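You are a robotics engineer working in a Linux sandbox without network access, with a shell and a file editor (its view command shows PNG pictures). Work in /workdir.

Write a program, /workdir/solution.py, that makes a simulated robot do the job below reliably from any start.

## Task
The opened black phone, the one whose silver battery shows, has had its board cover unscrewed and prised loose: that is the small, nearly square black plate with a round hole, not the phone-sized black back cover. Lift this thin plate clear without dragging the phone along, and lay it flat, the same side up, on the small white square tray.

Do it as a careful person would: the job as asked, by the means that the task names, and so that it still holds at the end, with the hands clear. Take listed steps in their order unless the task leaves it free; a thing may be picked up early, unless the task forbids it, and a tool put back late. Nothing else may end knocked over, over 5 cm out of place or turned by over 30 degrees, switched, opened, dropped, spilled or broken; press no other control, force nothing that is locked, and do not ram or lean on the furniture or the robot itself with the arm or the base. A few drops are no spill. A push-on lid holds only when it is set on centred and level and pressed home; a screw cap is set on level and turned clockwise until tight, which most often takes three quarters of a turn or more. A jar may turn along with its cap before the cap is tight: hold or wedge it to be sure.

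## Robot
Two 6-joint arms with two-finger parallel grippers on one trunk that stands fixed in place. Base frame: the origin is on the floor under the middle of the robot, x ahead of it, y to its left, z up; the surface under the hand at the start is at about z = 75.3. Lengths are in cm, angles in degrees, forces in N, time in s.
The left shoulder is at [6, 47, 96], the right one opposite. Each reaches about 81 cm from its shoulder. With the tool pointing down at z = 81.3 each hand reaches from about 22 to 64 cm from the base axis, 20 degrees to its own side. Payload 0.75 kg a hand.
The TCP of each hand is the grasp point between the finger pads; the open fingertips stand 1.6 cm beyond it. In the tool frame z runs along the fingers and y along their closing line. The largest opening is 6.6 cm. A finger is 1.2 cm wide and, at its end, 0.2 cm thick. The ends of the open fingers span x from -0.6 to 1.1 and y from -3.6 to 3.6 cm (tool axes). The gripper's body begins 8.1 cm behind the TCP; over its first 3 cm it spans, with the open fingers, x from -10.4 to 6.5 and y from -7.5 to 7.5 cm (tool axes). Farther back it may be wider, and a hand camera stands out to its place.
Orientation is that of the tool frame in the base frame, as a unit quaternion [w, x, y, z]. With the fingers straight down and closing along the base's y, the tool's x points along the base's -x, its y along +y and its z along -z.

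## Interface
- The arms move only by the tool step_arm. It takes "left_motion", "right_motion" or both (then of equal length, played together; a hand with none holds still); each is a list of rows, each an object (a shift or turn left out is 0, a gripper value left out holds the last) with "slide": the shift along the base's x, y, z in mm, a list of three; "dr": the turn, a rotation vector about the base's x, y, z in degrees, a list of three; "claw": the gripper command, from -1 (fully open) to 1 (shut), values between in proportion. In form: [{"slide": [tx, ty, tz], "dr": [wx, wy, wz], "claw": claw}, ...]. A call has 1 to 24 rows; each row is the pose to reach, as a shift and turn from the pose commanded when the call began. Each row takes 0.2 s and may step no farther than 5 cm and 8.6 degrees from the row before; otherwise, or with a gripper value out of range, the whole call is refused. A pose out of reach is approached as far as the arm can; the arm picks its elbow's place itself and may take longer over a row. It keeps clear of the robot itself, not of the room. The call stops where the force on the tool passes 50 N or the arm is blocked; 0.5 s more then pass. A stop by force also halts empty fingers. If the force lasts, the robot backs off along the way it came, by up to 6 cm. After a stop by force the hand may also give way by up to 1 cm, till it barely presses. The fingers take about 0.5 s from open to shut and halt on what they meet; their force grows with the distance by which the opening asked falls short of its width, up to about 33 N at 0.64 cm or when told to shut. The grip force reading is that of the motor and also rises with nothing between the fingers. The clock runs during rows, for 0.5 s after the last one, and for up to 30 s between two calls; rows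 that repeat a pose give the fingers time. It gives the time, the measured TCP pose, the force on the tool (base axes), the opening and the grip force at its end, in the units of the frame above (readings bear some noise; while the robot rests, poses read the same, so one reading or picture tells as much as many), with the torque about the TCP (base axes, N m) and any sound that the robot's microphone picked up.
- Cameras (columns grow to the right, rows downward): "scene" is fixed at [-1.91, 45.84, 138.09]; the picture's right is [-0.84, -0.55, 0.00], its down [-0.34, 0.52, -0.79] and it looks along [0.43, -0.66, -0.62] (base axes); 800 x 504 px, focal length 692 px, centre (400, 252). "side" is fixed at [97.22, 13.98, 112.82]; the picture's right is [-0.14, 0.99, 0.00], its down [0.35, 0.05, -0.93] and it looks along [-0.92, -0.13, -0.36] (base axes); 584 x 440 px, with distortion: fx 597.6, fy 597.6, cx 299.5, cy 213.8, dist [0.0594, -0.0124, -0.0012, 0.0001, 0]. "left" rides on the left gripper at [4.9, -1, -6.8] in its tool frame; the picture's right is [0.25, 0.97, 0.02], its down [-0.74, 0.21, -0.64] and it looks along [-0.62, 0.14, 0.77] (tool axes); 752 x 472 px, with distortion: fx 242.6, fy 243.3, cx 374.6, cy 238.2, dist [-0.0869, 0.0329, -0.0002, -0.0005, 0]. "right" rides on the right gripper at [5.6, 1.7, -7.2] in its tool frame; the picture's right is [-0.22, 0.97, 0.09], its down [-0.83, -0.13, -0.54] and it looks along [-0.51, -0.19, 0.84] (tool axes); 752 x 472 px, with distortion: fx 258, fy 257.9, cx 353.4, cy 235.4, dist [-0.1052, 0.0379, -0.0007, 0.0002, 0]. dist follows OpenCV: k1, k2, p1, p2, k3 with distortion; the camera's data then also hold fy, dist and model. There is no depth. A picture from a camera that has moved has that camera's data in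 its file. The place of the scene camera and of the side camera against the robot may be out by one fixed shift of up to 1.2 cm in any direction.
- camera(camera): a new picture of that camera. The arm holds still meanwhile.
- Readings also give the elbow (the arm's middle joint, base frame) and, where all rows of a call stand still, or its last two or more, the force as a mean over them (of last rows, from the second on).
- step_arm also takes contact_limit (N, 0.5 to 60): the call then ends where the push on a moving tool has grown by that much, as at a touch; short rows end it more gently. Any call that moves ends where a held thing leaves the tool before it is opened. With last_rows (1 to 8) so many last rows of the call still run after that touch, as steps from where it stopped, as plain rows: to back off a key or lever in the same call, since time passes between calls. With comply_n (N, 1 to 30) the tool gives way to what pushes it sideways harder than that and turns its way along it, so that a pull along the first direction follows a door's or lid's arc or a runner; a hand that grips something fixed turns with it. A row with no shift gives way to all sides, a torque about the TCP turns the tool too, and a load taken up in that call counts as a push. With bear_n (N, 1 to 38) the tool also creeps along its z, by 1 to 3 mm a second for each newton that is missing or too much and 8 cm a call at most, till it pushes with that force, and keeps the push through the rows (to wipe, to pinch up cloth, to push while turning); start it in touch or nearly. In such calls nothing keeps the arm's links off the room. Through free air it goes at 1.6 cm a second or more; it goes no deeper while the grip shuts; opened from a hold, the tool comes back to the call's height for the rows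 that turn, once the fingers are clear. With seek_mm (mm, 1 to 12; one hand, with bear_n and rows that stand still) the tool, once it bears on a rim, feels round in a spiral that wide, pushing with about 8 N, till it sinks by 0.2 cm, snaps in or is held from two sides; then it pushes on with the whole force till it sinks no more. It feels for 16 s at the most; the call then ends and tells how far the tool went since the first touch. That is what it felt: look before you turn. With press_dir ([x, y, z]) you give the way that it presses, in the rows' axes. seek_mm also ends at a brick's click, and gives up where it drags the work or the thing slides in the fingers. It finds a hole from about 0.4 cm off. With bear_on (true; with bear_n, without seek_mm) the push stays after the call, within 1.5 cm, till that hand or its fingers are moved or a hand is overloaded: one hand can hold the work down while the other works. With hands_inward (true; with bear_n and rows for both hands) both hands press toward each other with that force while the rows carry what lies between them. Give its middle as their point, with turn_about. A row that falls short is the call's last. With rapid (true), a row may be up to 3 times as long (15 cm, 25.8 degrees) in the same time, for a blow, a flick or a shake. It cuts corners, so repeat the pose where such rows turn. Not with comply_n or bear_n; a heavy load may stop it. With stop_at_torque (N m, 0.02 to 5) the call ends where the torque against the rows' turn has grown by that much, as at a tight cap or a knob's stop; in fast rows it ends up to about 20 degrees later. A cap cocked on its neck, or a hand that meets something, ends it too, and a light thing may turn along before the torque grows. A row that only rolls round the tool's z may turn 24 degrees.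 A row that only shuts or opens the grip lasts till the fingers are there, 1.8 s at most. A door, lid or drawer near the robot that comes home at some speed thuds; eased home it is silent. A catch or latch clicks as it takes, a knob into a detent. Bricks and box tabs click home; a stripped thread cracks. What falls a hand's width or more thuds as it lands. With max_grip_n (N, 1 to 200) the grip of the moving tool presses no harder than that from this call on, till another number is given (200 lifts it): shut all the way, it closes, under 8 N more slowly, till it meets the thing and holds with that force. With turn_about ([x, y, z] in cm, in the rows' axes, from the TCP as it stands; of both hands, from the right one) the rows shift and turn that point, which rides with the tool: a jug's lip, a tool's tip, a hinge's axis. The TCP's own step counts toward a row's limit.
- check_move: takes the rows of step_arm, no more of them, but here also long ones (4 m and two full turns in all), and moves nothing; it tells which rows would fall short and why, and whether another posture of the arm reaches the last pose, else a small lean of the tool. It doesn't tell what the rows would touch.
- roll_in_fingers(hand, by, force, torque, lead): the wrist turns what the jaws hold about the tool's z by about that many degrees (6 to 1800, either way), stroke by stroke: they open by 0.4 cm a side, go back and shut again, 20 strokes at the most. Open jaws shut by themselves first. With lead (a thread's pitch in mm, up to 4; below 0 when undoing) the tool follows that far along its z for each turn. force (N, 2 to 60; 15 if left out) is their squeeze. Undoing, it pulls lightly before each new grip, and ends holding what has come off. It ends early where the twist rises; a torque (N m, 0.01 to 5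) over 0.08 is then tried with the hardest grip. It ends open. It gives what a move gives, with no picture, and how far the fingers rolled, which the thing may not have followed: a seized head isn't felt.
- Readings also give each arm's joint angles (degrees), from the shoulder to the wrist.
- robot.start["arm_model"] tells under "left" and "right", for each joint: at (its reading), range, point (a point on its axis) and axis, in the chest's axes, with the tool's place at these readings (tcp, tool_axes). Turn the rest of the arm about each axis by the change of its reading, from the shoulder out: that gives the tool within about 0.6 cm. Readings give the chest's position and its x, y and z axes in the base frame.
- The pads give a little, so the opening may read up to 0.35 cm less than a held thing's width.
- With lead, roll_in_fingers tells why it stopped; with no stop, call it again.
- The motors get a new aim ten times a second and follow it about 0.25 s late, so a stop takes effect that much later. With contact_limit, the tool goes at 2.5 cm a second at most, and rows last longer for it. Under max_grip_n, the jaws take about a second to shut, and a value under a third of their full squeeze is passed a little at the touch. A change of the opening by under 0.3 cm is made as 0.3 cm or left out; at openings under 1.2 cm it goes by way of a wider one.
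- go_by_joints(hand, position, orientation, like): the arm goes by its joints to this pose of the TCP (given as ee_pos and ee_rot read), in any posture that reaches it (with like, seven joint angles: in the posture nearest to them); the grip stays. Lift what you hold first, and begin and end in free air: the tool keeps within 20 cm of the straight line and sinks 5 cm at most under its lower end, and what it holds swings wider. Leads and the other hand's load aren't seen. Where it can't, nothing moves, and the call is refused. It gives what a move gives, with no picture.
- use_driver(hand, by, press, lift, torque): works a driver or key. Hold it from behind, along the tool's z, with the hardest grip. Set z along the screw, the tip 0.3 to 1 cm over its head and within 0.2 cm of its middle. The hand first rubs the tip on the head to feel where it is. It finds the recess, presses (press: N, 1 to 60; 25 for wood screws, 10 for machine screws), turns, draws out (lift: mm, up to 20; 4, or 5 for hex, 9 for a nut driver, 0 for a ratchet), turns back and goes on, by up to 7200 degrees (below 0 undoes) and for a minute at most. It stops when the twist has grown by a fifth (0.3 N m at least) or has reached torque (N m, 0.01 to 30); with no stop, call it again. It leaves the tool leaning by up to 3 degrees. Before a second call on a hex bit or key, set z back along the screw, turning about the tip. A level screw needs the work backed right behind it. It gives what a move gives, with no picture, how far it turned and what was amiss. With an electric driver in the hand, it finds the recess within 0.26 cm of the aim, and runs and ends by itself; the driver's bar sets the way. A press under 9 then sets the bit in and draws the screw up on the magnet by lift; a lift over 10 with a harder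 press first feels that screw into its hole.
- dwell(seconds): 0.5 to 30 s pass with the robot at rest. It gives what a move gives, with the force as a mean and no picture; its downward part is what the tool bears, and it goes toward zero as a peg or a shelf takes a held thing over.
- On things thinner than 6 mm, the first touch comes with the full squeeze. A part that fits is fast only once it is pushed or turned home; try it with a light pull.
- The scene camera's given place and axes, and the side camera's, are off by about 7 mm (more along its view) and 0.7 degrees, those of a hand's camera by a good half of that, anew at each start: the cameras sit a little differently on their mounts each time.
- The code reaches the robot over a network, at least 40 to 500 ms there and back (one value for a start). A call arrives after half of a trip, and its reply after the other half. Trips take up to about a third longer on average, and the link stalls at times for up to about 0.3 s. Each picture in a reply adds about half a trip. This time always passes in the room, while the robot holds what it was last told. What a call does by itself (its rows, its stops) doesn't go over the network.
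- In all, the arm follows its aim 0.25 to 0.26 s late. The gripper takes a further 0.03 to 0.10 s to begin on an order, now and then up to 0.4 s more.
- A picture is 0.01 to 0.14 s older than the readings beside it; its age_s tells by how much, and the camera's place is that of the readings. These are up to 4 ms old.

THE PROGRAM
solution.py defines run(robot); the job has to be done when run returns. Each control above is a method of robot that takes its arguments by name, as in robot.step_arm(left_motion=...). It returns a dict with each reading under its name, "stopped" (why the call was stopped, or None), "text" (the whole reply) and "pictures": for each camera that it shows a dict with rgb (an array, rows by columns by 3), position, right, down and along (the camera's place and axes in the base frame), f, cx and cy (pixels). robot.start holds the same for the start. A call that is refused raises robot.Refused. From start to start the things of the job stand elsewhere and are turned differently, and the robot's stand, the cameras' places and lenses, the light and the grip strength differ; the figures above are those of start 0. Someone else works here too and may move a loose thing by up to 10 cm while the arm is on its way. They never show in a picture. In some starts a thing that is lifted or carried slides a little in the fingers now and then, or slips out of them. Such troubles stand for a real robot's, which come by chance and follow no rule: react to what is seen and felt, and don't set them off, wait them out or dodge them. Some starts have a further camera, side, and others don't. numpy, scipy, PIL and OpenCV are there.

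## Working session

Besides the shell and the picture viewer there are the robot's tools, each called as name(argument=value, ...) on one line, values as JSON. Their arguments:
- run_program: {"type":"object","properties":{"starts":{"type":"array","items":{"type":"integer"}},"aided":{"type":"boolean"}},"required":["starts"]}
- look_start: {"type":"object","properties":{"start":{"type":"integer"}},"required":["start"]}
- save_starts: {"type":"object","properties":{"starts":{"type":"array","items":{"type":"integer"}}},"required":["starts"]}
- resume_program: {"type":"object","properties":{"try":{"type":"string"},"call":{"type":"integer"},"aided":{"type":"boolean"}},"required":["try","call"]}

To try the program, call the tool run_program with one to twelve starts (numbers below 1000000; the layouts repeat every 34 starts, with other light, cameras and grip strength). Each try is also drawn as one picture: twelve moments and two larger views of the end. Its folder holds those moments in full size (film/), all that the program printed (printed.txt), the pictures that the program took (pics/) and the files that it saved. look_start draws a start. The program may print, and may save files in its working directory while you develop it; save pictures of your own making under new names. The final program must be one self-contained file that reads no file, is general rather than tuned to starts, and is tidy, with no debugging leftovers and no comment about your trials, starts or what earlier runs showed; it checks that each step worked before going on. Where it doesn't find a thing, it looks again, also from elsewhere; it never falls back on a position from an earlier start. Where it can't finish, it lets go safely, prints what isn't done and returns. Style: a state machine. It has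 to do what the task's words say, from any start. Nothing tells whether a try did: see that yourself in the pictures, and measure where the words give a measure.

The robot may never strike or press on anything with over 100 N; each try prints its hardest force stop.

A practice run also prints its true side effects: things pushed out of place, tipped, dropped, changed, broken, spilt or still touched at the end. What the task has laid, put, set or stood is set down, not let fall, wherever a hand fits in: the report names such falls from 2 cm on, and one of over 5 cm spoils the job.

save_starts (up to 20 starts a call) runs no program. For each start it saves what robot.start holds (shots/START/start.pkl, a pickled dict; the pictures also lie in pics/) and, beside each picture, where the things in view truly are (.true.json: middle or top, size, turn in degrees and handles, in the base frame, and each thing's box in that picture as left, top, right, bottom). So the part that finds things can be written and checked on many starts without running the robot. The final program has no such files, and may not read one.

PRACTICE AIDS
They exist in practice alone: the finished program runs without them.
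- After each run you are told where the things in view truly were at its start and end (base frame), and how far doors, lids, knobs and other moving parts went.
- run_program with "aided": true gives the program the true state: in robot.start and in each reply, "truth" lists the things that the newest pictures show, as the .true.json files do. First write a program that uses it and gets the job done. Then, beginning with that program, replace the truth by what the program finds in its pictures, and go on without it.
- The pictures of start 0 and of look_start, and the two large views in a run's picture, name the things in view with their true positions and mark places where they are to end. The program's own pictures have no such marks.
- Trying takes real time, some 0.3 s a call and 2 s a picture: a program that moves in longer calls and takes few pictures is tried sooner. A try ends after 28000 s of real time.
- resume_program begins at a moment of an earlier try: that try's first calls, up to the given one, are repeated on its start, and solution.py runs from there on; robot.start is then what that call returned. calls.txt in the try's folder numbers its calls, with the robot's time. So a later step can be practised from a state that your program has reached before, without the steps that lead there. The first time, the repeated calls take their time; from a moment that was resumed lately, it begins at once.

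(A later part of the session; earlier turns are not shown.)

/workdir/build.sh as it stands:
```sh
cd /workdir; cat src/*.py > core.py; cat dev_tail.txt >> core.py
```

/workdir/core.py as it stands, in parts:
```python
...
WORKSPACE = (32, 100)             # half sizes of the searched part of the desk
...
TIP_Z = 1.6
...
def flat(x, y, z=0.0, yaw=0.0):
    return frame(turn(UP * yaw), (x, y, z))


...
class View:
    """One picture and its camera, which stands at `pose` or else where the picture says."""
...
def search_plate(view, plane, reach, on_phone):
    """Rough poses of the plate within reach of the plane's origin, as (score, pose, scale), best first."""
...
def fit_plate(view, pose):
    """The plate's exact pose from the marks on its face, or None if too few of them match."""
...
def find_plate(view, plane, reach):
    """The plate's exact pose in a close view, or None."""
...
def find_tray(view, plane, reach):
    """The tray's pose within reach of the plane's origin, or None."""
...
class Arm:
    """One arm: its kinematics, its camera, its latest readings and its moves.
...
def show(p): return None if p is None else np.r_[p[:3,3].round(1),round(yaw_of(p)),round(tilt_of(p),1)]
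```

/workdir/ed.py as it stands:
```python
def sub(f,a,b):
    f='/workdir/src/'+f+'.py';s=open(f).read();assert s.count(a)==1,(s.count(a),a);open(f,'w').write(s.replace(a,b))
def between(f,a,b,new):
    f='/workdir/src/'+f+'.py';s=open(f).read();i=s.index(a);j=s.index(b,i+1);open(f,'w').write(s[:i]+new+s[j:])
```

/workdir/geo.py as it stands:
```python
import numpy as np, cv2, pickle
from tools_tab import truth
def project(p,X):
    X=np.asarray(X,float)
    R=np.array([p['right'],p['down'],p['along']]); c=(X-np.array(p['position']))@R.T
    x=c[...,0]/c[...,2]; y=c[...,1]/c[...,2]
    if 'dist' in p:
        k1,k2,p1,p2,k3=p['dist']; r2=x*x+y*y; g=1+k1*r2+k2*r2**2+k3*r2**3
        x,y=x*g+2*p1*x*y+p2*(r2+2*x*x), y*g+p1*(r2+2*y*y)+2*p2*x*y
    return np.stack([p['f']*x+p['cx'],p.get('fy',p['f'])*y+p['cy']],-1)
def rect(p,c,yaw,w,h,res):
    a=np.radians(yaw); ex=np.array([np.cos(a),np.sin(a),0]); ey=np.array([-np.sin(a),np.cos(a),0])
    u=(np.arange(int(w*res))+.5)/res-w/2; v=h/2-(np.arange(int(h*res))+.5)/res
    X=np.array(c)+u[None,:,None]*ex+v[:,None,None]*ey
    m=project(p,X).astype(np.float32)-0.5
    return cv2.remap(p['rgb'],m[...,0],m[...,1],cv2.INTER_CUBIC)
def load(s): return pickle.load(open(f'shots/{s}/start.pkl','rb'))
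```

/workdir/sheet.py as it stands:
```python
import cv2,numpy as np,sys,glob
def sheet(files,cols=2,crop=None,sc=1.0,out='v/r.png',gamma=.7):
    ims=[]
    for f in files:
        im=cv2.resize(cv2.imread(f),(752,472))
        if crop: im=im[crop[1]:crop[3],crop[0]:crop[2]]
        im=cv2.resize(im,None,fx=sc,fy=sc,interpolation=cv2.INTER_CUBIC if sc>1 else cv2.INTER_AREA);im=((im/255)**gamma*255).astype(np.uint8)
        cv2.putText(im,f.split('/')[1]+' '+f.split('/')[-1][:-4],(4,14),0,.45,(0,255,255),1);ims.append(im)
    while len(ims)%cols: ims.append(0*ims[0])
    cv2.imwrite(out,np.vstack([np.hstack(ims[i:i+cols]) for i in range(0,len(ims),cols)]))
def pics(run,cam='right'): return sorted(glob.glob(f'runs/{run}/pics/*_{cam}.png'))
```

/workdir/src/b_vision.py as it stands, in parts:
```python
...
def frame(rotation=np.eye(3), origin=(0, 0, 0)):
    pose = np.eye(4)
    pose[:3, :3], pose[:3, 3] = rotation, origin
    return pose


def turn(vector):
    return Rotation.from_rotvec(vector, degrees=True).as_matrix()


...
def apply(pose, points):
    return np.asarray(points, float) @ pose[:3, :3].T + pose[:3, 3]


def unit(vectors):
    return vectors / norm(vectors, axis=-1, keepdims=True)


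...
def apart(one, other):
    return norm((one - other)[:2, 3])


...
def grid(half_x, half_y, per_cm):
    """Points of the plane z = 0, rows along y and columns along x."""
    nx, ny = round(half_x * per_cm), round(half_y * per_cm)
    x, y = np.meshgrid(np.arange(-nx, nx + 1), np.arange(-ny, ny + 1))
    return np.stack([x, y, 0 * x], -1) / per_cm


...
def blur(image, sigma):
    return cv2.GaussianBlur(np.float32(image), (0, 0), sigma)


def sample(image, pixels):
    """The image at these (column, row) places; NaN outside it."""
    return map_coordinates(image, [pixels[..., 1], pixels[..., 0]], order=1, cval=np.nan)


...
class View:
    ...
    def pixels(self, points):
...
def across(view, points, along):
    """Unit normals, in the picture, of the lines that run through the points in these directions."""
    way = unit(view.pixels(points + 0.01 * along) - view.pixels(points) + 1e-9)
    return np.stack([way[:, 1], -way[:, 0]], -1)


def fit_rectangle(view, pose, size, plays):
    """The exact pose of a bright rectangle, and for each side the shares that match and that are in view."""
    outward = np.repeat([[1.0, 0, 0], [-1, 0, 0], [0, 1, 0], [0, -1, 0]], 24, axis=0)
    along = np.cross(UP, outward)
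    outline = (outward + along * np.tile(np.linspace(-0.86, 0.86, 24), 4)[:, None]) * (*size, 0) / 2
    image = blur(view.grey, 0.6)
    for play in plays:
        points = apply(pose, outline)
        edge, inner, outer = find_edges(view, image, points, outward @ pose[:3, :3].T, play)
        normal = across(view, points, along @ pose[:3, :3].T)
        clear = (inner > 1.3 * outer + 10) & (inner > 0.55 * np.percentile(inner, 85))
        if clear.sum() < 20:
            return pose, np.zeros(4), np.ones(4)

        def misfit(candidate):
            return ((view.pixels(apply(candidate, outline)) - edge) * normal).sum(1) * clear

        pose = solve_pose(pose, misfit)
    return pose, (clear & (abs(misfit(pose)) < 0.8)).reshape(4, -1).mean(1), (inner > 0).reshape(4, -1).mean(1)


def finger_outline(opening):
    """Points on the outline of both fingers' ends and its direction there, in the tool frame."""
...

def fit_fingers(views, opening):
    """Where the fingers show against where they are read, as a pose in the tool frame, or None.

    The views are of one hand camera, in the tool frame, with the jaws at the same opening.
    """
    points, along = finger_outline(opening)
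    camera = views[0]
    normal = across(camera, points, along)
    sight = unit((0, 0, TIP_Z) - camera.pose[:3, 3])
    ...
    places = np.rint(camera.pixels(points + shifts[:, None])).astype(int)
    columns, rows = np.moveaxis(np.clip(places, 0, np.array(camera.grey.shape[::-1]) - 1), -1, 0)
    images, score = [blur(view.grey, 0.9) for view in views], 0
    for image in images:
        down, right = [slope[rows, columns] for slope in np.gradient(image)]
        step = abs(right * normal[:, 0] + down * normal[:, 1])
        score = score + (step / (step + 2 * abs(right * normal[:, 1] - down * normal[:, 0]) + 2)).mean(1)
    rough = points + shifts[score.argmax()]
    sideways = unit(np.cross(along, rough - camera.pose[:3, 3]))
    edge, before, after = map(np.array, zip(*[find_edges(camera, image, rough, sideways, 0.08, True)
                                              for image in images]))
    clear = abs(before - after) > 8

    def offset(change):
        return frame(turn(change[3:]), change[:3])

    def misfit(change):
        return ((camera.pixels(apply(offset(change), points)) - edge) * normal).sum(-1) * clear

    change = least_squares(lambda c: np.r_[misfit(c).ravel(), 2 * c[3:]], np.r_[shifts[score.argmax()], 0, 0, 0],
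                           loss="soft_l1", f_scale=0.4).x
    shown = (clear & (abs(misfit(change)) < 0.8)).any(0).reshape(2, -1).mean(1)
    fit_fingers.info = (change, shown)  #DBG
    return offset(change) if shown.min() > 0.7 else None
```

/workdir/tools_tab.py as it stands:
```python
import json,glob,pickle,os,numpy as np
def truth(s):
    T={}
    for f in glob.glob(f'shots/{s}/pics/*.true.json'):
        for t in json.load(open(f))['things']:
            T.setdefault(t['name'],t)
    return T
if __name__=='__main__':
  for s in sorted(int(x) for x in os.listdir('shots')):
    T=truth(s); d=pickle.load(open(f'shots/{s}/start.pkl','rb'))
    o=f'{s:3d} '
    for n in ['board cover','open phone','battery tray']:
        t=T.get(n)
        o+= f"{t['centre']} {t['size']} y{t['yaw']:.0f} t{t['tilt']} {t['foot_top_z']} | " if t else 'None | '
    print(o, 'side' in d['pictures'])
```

```bash
cd /workdir && cat > pic.py <<'EOF'
from core import *
import json
def pic(run,n):
    f=f'/workdir/runs/{run}/pics/{n}';import os
    j=f+'.json' if os.path.exists(f+'.json') else f'/workdir/runs/{run}/pics/000_{n.split("_")[1]}.json'
    d=json.load(open(j));d['rgb']=cv2.imread(f+'.png')[...,::-1];return d
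EOF
python - <<'EOF'
from pic import *
from sheet import sheet
r='018_start1011'
for n in ('001_scene','015_scene','016_side'):
    v=View(pic(r,n));top=flat(42,0,75.3)
    print(n,show(find_tray(v,top,WORKSPACE)),[(round(s,2),show(p)) for o in (True,False) for s,p,_ in search_plate(v,top@flat(0,0,.5),WORKSPACE,o)[:1]])
for n in ('027_left','043_left','057_left','061_left'):
    v=View(pic(r,n));print(n,show(find_plate(v,flat(44.9,6.8,75.5,86),18)),fit_plate.info[2].sum())
r='018_start1018'
for n in ('052_right','055_right','057_right','060_right','061_scene','062_side'):
    v=View(pic(r,n));print(n,show(find_tray(v,flat(29.8,-8.3,74.7,-2),14)),find_tray.info)
sheet(['runs/018_start1011/pics/027_left.png','runs/018_start1018/pics/060_right.png','runs/018_start1018/pics/061_scene.png','runs/018_start1018/pics/062_side.png'],gamma=.9)
EOF
```

```text
001_scene None [(np.float64(0.9), array([46.6,  6.7, 75.8, 90. ,  0. ])), (np.float64(0.86), array([46.7,  6.9, 75.8, 85. ,  0. ]))]
015_scene None [(np.float64(0.91), array([46.6,  6.7, 75.8, 90. ,  0. ])), (np.float64(0.9), array([46.7,  6.9, 75.8, 85. ,  0. ]))]
016_side [ 36.1  -6.2  76.2 124.    1.3] [(np.float64(0.96), array([43.9,  9.9, 75.8, 85. ,  0. ])), (np.float64(0.91), array([43.9,  9.9, 75.8, 85. ,  0. ]))]
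027_left [45.1  6.4 77.4 87.   0.5] 16
043_left [44.9  6.3 77.4 87.   1.2] 15
057_left [45.   6.3 77.5 87.   0.2] 15
061_left [44.9  6.4 77.4 87.   1.2] 14
052_right [29.7 -6.9 74.8  0.   2.8] 1.1822256579223989
055_right None 0
057_right None 0
060_right None 0
061_scene None 0
062_side [12.2 11.7 74.4 -5.   3. ] 0.8291838787712417
```

View /workdir/v/r.png

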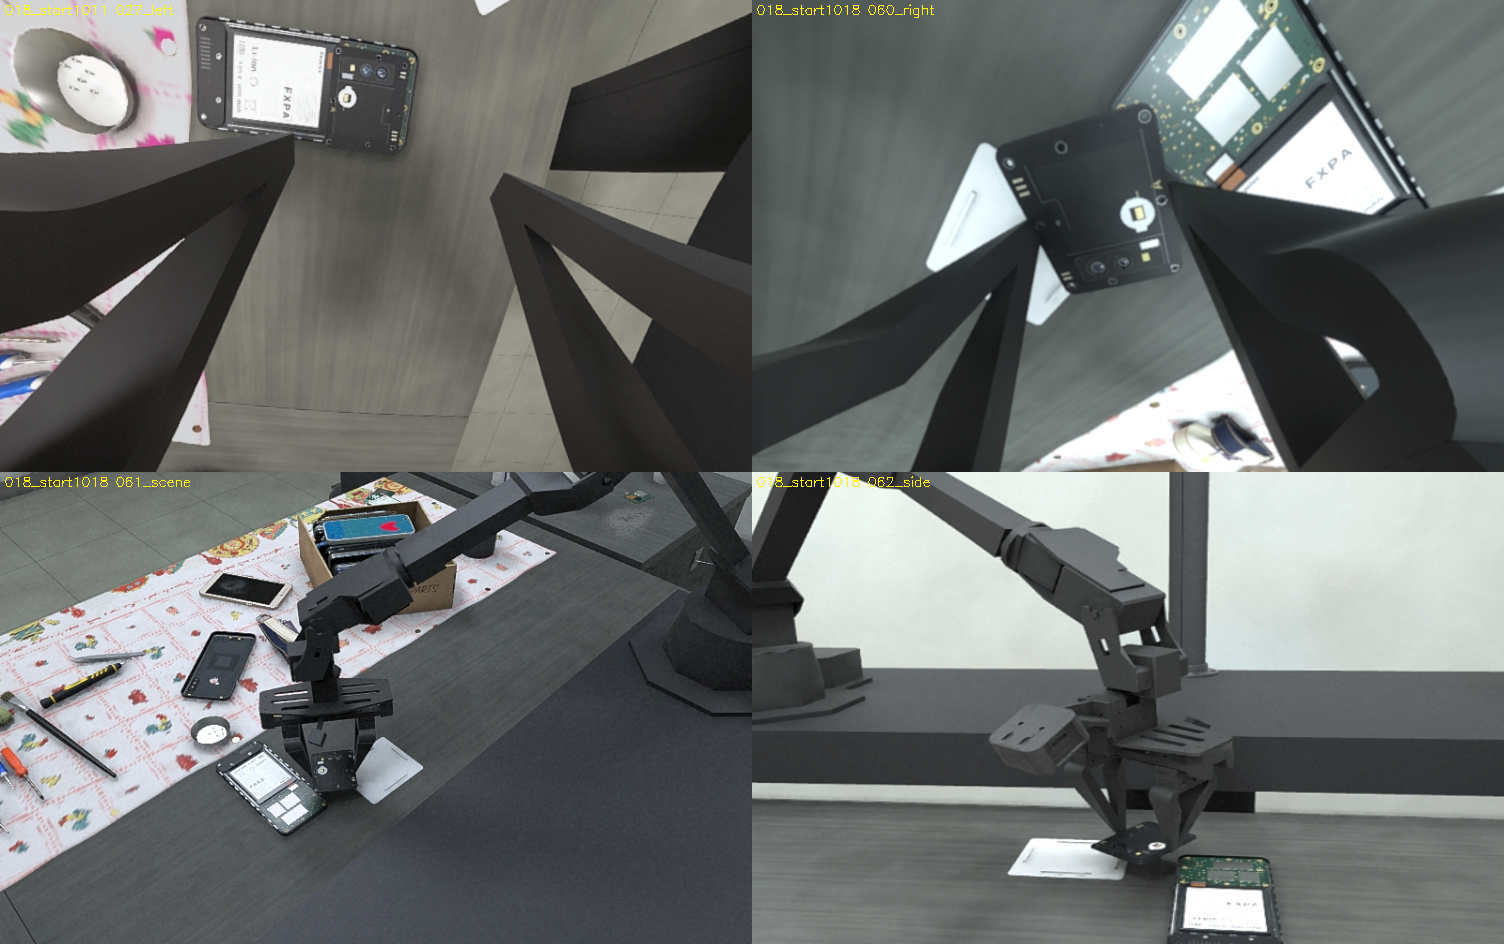

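save_starts(starts=[1011,1018,2000,2001,2002,2003,2004,2005,2006,2007,2008,2009,2010,2011,2012,2013,2014,2015,2016,2017])

```text
shots/1011: start.pkl, pics/000_scene.true.json, pics/000_right.true.json, pics/000_left.true.json, pics/000_side.true.json
shots/1018: start.pkl, pics/000_scene.true.json, pics/000_right.true.json, pics/000_left.true.json, pics/000_side.true.json
shots/2000: start.pkl, pics/000_scene.true.json, pics/000_right.true.json, pics/000_left.true.json, pics/000_side.true.json
shots/2001: start.pkl, pics/000_scene.true.json, pics/000_right.true.json, pics/000_left.true.json, pics/000_side.true.json
shots/2002: start.pkl, pics/000_scene.true.json, pics/000_right.true.json, pics/000_left.true.json, pics/000_side.true.json
shots/2003: start.pkl, pics/000_scene.true.json, pics/000_right.true.json, pics/000_left.true.json, pics/000_side.true.json
shots/2004: start.pkl, pics/000_scene.true.json, pics/000_right.true.json, pics/000_left.true.json, pics/000_side.true.json
shots/2005: start.pkl, pics/000_scene.true.json, pics/000_right.true.json, pics/000_left.true.json, pics/000_side.true.json
shots/2006: start.pkl, pics/000_scene.true.json, pics/000_right.true.json, pics/000_left.true.json, pics/000_side.true.json
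shots/2007: start.pkl, pics/000_scene.true.json, pics/000_right.true.json, pics/000_left.true.json, pics/000_side.true.json
shots/2008: start.pkl, pics/000_scene.true.json, pics/000_right.true.json, pics/000_left.true.json, pics/000_side.true.json
shots/2009: start.pkl, pics/000_scene.true.json, pics/000_right.true.json, pics/000_left.true.json, pics/000_side.true.json
shots/2010: start.pkl, pics/000_scene.true.json, pics/000_right.true.json, pics/000_left.true.json, pics/000_side.true.json
shots/2011: start.pkl, pics/000_scene.true.json, pics/000_right.true.json, pics/000_left.true.json, pics/000_side.true.json
shots/2012: start.pkl, pics/000_scene.true.json, pics/000_right.true.json, pics/000_left.true.json, pics/000_side.true.json
shots/2013: start.pkl, pics/000_scene.true.json, pics/000_right.true.json, pics/000_left.true.json, pics/000_side.true.json
shots/2014: start.pkl, pics/000_scene.true.json, pics/000_right.true.json, pics/000_left.true.json, pics/000_side.true.json
shots/2015: start.pkl, pics/000_scene.true.json, pics/000_right.true.json, pics/000_left.true.json, pics/000_side.true.json
shots/2016: start.pkl, pics/000_scene.true.json, pics/000_right.true.json, pics/000_left.true.json, pics/000_side.true.json
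shots/2017: start.pkl, pics/000_scene.true.json, pics/000_right.true.json, pics/000_left.true.json, pics/000_side.true.json
```

```bash
cd /workdir && python - <<'EOF'
from pic import *
from geo import load
class R: start=load(1011)
a=Arm(R,'left');r='018_start1011';print(a.full_opening,a.mount[:3,3])
P=[R.start['pictures']['left']]+[pic(r,n) for n in ('027_left','043_left','057_left')]
for sel in ([0],[1],[0,1],[0,1,2],[1,2,3]):
    o=fit_fingers([View(P[i],a.mount) for i in sel],a.full_opening);print(sel,*fit_fingers.info)
v=View(P[1],a.mount);im=cv2.resize(np.ascontiguousarray(P[1]['rgb'][...,::-1]),None,fx=2,fy=2);pts,_=finger_outline(a.full_opening);c=fit_fingers.info[0]
for q,col in ((pts,(0,0,255)),(apply(frame(turn(c[3:]),c[:3]),pts),(0,255,0))):
    for u in v.pixels(q): cv2.circle(im,tuple(np.int32(u*2+1)),2,col,-1)
sc=cv2.resize(cv2.imread(f'runs/{r}/pics/015_scene.png'),(600,400))
cv2.imwrite('v/r.png',np.hstack([im[200:600,330:1300],sc]))
EOF
```

```text
6.6 [ 4.9  -1.71 -6.78]
[0] [ 1.21 -0.04 -0.86 -1.62  0.01  0.21] [0.1  0.98]
[1] [ 1.27 -0.31 -1.41 -0.32  1.4  -1.38] [0.08 1.  ]
[0, 1] [ 1.17 -0.08 -0.9  -1.85  0.13 -0.62] [0.15 1.  ]
[0, 1, 2] [ 1.19 -0.13 -1.   -1.74  0.18 -0.89] [0.25 0.98]
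[1, 2, 3] [ 1.2  -0.12 -1.04 -1.01  0.86 -0.65] [0.29 0.92]
```

View /workdir/v/r.png

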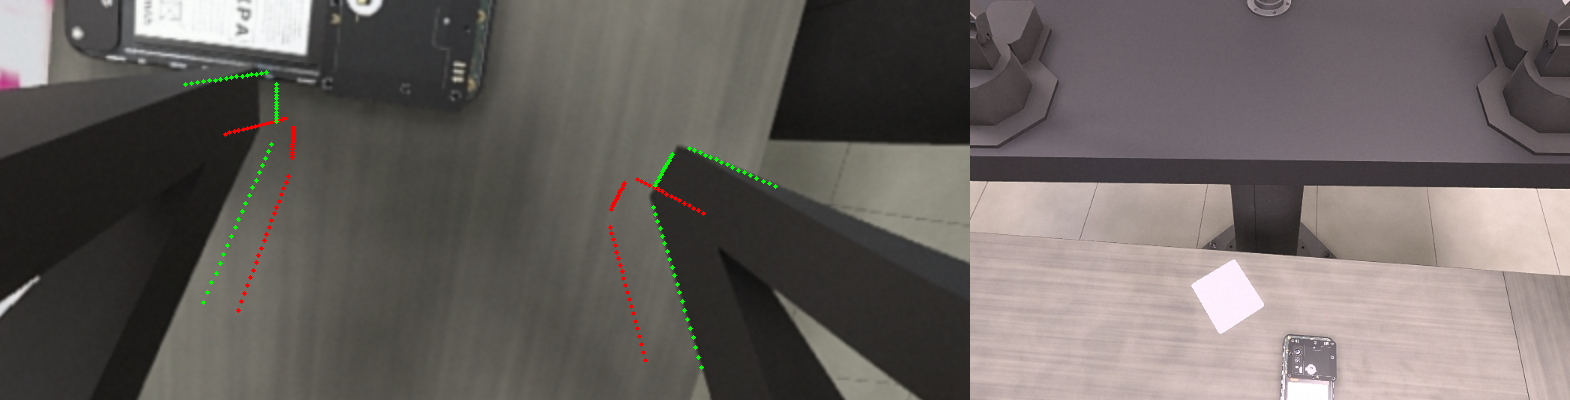

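```bash
cd /workdir && cat > e.py <<'EOF'
from ed import *
between('b_vision','def fit_fingers(views, opening):','    sideways = unit(','''def search_fingers(camera, images, points, normal):
    """The shift, in the tool frame, that best lays the outline of both fingers on edges in the images."""
    sight = unit((0, 0, TIP_Z) - camera.pose[:3, 3])
    aside = unit(np.cross((0, 1, 0), sight))
    sheet = grid(1.5, 1.5, 20).reshape(-1, 3) @ np.array([aside, np.cross(sight, aside), sight])
    slopes, found = [np.gradient(image) for image in images], []
    for depth in np.arange(-3.6, 3.61, 0.15):
        shifts, score = sheet + depth * sight, 0
        places = np.rint(camera.pixels(points + shifts[:, None])).astype(int)
        columns, rows = np.moveaxis(np.clip(places, 0, np.array(camera.grey.shape[::-1]) - 1), -1, 0)
        for down, right in slopes:
            down, right = down[rows, columns], right[rows, columns]
            step = abs(right * normal[:, 0] + down * normal[:, 1])
            score = score + step / (step + 2 * abs(right * normal[:, 1] - down * normal[:, 0]) + 2)
        score = score.reshape(len(shifts), 2, -1).mean(2).prod(1)
        found.append((score.max(), shifts[score.argmax()]))
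    return max(found, key=lambda item: item[0])[1]


def fit_fingers(views, opening):
    """Where the fingers show against where they are read, as a pose in the tool frame, or None.

    The views are of one hand camera, in the tool frame, with the jaws at the same opening.
    """
    points, along = finger_outline(opening)
    camera, images = views[0], [blur(view.grey, 0.9) for view in views]
    normal = across(camera, points, along)
    shift = search_fingers(camera, images, points[::2], normal[::2])
    rough = points + shift
''')
sub('b_vision','np.r_[shifts[score.argmax()], 0, 0, 0]','np.r_[shift, 0, 0, 0]')
sub('b_vision','''        clear = (inner > 1.3 * outer + 10) & (inner > 0.55 * np.percentile(inner, 85))
''','''        bright = np.percentile(inner, 85)
        clear = (inner > np.minimum(1.3 * outer + 10, (outer + 255) / 2)) & (inner > 0.55 * bright)
''')
EOF
python e.py && sh build.sh && cat > t11.py <<'EOF'
from pic import *
from geo import load,truth
import glob,sys,time
SS=sorted(int(d.split('/')[1]) for d in glob.glob('shots/*'))[int(sys.argv[2])::2]
if sys.argv[1]=='f':
  C=[]
  for s in SS:
    class R: start=load(s)
    for h in('right','left'):
        a=Arm(R,h);t=time.time();o=fit_fingers([View(R.start['pictures'][h],a.mount)],a.full_opening);t=time.time()-t
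        if o is None: print(s,h,*fit_fingers.info)
        else: C.append(fit_fingers.info[0])
  C=np.array(C);print(len(C),C.std(0),abs(C).max(0),t)
else:
  n=0
  for s in SS:
    S=load(s);T=truth(s);top=flat(42,0,75.3);o=''
    for c in('scene','side'):
        if c not in S['pictures']: continue
        v=View(S['pictures'][c]);t=find_tray(v,top,WORKSPACE);n+=1
        sc,p=max([(s_-.1*(not k),p) for k in(True,False) for s_,p,_ in search_plate(v,top@flat(0,0,.5),WORKSPACE,k)[:1]],key=lambda i:i[0])
        e=lambda q,k: norm(q[:2,3]-T[k]['centre'][:2]) if k in T else -1
        o+=f' {c}: T'+('-' if t is None else 'ok' if e(t,'battery tray')<6 and find_tray.info>.95 else '?%.0f,%.2f'%(e(t,'battery tray'),find_tray.info))+' P'+('-' if sc<.75 else 'ok' if e(p,'board cover')<6 else '?%.0f,%.2f'%(e(p,'board cover'),sc))
    if '?' in o or 'scene: Tok Pok' not in o: print(s,o)
  print(n)
EOF
python t11.py f 0 & python t11.py f 1; wait
```

```text
60 [0.39 0.24 0.47 0.21 0.14 0.31] [1.38 0.56 1.65 0.52 0.39 0.78] 0.8219399452209473
2017 right [ 0.15 -0.01 -0.51  0.01 -0.07 -0.55] [0.96 0.6 ]
59 [0.34 0.25 0.37 0.24 0.18 0.26] [1.   0.74 0.81 0.63 0.52 0.87] 0.7570779323577881
```

save_starts(starts=[2018,2019,2020,2021,2022,2023,2024,2025,2026,2027,2028,2029,2030,2031,2032,2033,2034,2035,2036,2037])

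```text
shots/2018: start.pkl, pics/000_scene.true.json, pics/000_right.true.json, pics/000_left.true.json, pics/000_side.true.json
shots/2019: start.pkl, pics/000_scene.true.json, pics/000_right.true.json, pics/000_left.true.json, pics/000_side.true.json
shots/2020: start.pkl, pics/000_scene.true.json, pics/000_right.true.json, pics/000_left.true.json, pics/000_side.true.json
shots/2021: start.pkl, pics/000_scene.true.json, pics/000_right.true.json, pics/000_left.true.json, pics/000_side.true.json
shots/2022: start.pkl, pics/000_scene.true.json, pics/000_right.true.json, pics/000_left.true.json, pics/000_side.true.json
shots/2023: start.pkl, pics/000_scene.true.json, pics/000_right.true.json, pics/000_left.true.json, pics/000_side.true.json
shots/2024: start.pkl, pics/000_scene.true.json, pics/000_right.true.json, pics/000_left.true.json, pics/000_side.true.json
shots/2025: start.pkl, pics/000_scene.true.json, pics/000_right.true.json, pics/000_left.true.json, pics/000_side.true.json
shots/2026: start.pkl, pics/000_scene.true.json, pics/000_right.true.json, pics/000_left.true.json, pics/000_side.true.json
shots/2027: start.pkl, pics/000_scene.true.json, pics/000_right.true.json, pics/000_left.true.json, pics/000_side.true.json
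shots/2028: start.pkl, pics/000_scene.true.json, pics/000_right.true.json, pics/000_left.true.json, pics/000_side.true.json
shots/2029: start.pkl, pics/000_scene.true.json, pics/000_right.true.json, pics/000_left.true.json, pics/000_side.true.json
shots/2030: start.pkl, pics/000_scene.true.json, pics/000_right.true.json, pics/000_left.true.json, pics/000_side.true.json
shots/2031: start.pkl, pics/000_scene.true.json, pics/000_right.true.json, pics/000_left.true.json, pics/000_side.true.json
shots/2032: start.pkl, pics/000_scene.true.json, pics/000_right.true.json, pics/000_left.true.json, pics/000_side.true.json
shots/2033: start.pkl, pics/000_scene.true.json, pics/000_right.true.json, pics/000_left.true.json, pics/000_side.true.json
shots/2034: start.pkl, pics/000_scene.true.json, pics/000_right.true.json, pics/000_left.true.json, pics/000_side.true.json
shots/2035: start.pkl, pics/000_scene.true.json, pics/000_right.true.json, pics/000_left.true.json, pics/000_side.true.json
shots/2036: start.pkl, pics/000_scene.true.json, pics/000_right.true.json, pics/000_left.true.json, pics/000_side.true.json
shots/2037: start.pkl, pics/000_scene.true.json, pics/000_right.true.json, pics/000_left.true.json, pics/000_side.true.json
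```

```bash
cd /workdir && (python t11.py w 0 & python t11.py w 1; wait)
```

```text
2024  scene: Tok P?83,0.86 side: Tok Pok
2034  scene: T- Pok side: Tok Pok
80
2013  scene: T?2,0.89 Pok side: T?3,0.79 P?8,0.98
80
```

```bash
cd /workdir && cat > t12.py <<'EOF'
from pic import *
from geo import truth
import glob,sys,re,random
random.seed(1);F=[]
for d in sorted(glob.glob('runs/01[3468]_*')):
    fs=sorted(glob.glob(d+'/pics/*.png'));fx=[f for f in fs if re.search('scene|side',f)][2:];hd=[f for f in fs if re.search('left|right',f)][2:]
    F+=random.sample(fx,min(5,len(fx)))+random.sample(hd,8)
n=fp=0;hit={}
for f in F[int(sys.argv[1])::2]:
    r=f.split('/')[1];nm=f.split('/')[-1][:-4];s=int(r.split('start')[1]);T=truth(s%34)['battery tray'];Y=flat(*T['centre'],T['yaw'])
    if s==89: continue
    v=View(pic(r,nm));t=find_tray(v,Y,14);k=nm.split('_')[1];h=hit.setdefault(k[0]=='s',[0,0]);h[1]+=1
    if t is not None and apart(t,Y)>5: print('FALSE',r,nm,show(t),round(find_tray.info,2),round(apart(t,Y)));continue
    h[0]+=t is not None
    if t is not None:
        c=np.array([(1,1,0),(1,-1,0),(-1,-1,0),(-1,1,0)])*(4.5,5,0);P=v.pixels(apply(t,c))
        if P.min()<-98: continue
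        cv2.fillPoly(v.grey,[np.int32(P)],float(np.nan_to_num(np.nanmedian(sample(v.grey,P)),nan=80)))
        t=find_tray(v,Y,14)
        if t is not None: print('painted',r,nm,show(t),round(find_tray.info,2),round(apart(t,Y)))
print(hit)
EOF
(python t12.py 0 & python t12.py 1; wait) 2>&1 | grep -v -i warn
```

```text
painted 016_start78 202_side [  8.6 -16.7  73.6   1.    4.9] 0.78 22
FALSE 018_start1014 095_right [38.1 11.5 71.9 -2.   2.6] 0.88 25
painted 018_start1016 063_side [ 19.3 -14.   75.8 -94.    1.2] 0.87 12
FALSE 018_start1018 062_side [12.2 11.7 74.4 -5.   3. ] 0.83 27
{True: [48, 55], False: [77, 172]}
FALSE 013_start62 078_right [38.3 12.4 72.4 -1.   3.3] 0.72 26
painted 014_start90 001_scene [ 44.7 -15.8  75.6 -97.    3.4] 0.78 16
painted 014_start90 058_scene [ 45.  -15.7  76.4 -97.    3.8] 0.82 16
painted 018_start1016 070_side [ 19.3 -14.   75.8 -95.    1.3] 0.87 12
{True: [45, 56], False: [67, 172]}
```

```bash
cd /workdir && ls && ls src && wc -l src/*.py && cat final.sh build.sh ed.py
```

```text
__pycache__
ba.py
ba2.py
ba3.py
box.py
build.sh
core.py
core_old.py
covertop.npy
d.py
dev_tail.txt
devlib.txt
e.py
ed.py
exp_head.txt
final.sh
fing.py
fing2.py
geo.py
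lg.py
off.py
pic.py
pics
poses0.pkl
poses1.pkl
runs
sheet.py
short.py
shots
solution.py
src
st.py
start0
t1.py
t10.py
t11.py
t12.py
t2.py
t3.py
t4.pkl
t4.py
t5.py
t6.py
t7.py
t8.py
t9.py
t_coarse.py
t_j.py
t_marks.py
tools_tab.py
v
a_head.py
b_vision.py
c_find.py
d_arm.py
e_plan.py
f_job.py
   76 src/a_head.py
  320 src/b_vision.py
   64 src/c_find.py
  242 src/d_arm.py
  113 src/e_plan.py
  357 src/f_job.py
 1172 total
cd /workdir; cat src/*.py | grep -v '#DBG' > solution.py
cd /workdir; cat src/*.py > core.py; cat dev_tail.txt >> core.py
def sub(f,a,b):
    f='/workdir/src/'+f+'.py';s=open(f).read();assert s.count(a)==1,(s.count(a),a);open(f,'w').write(s.replace(a,b))
def between(f,a,b,new):
    f='/workdir/src/'+f+'.py';s=open(f).read();i=s.index(a);j=s.index(b,i+1);open(f,'w').write(s[:i]+new+s[j:])
```

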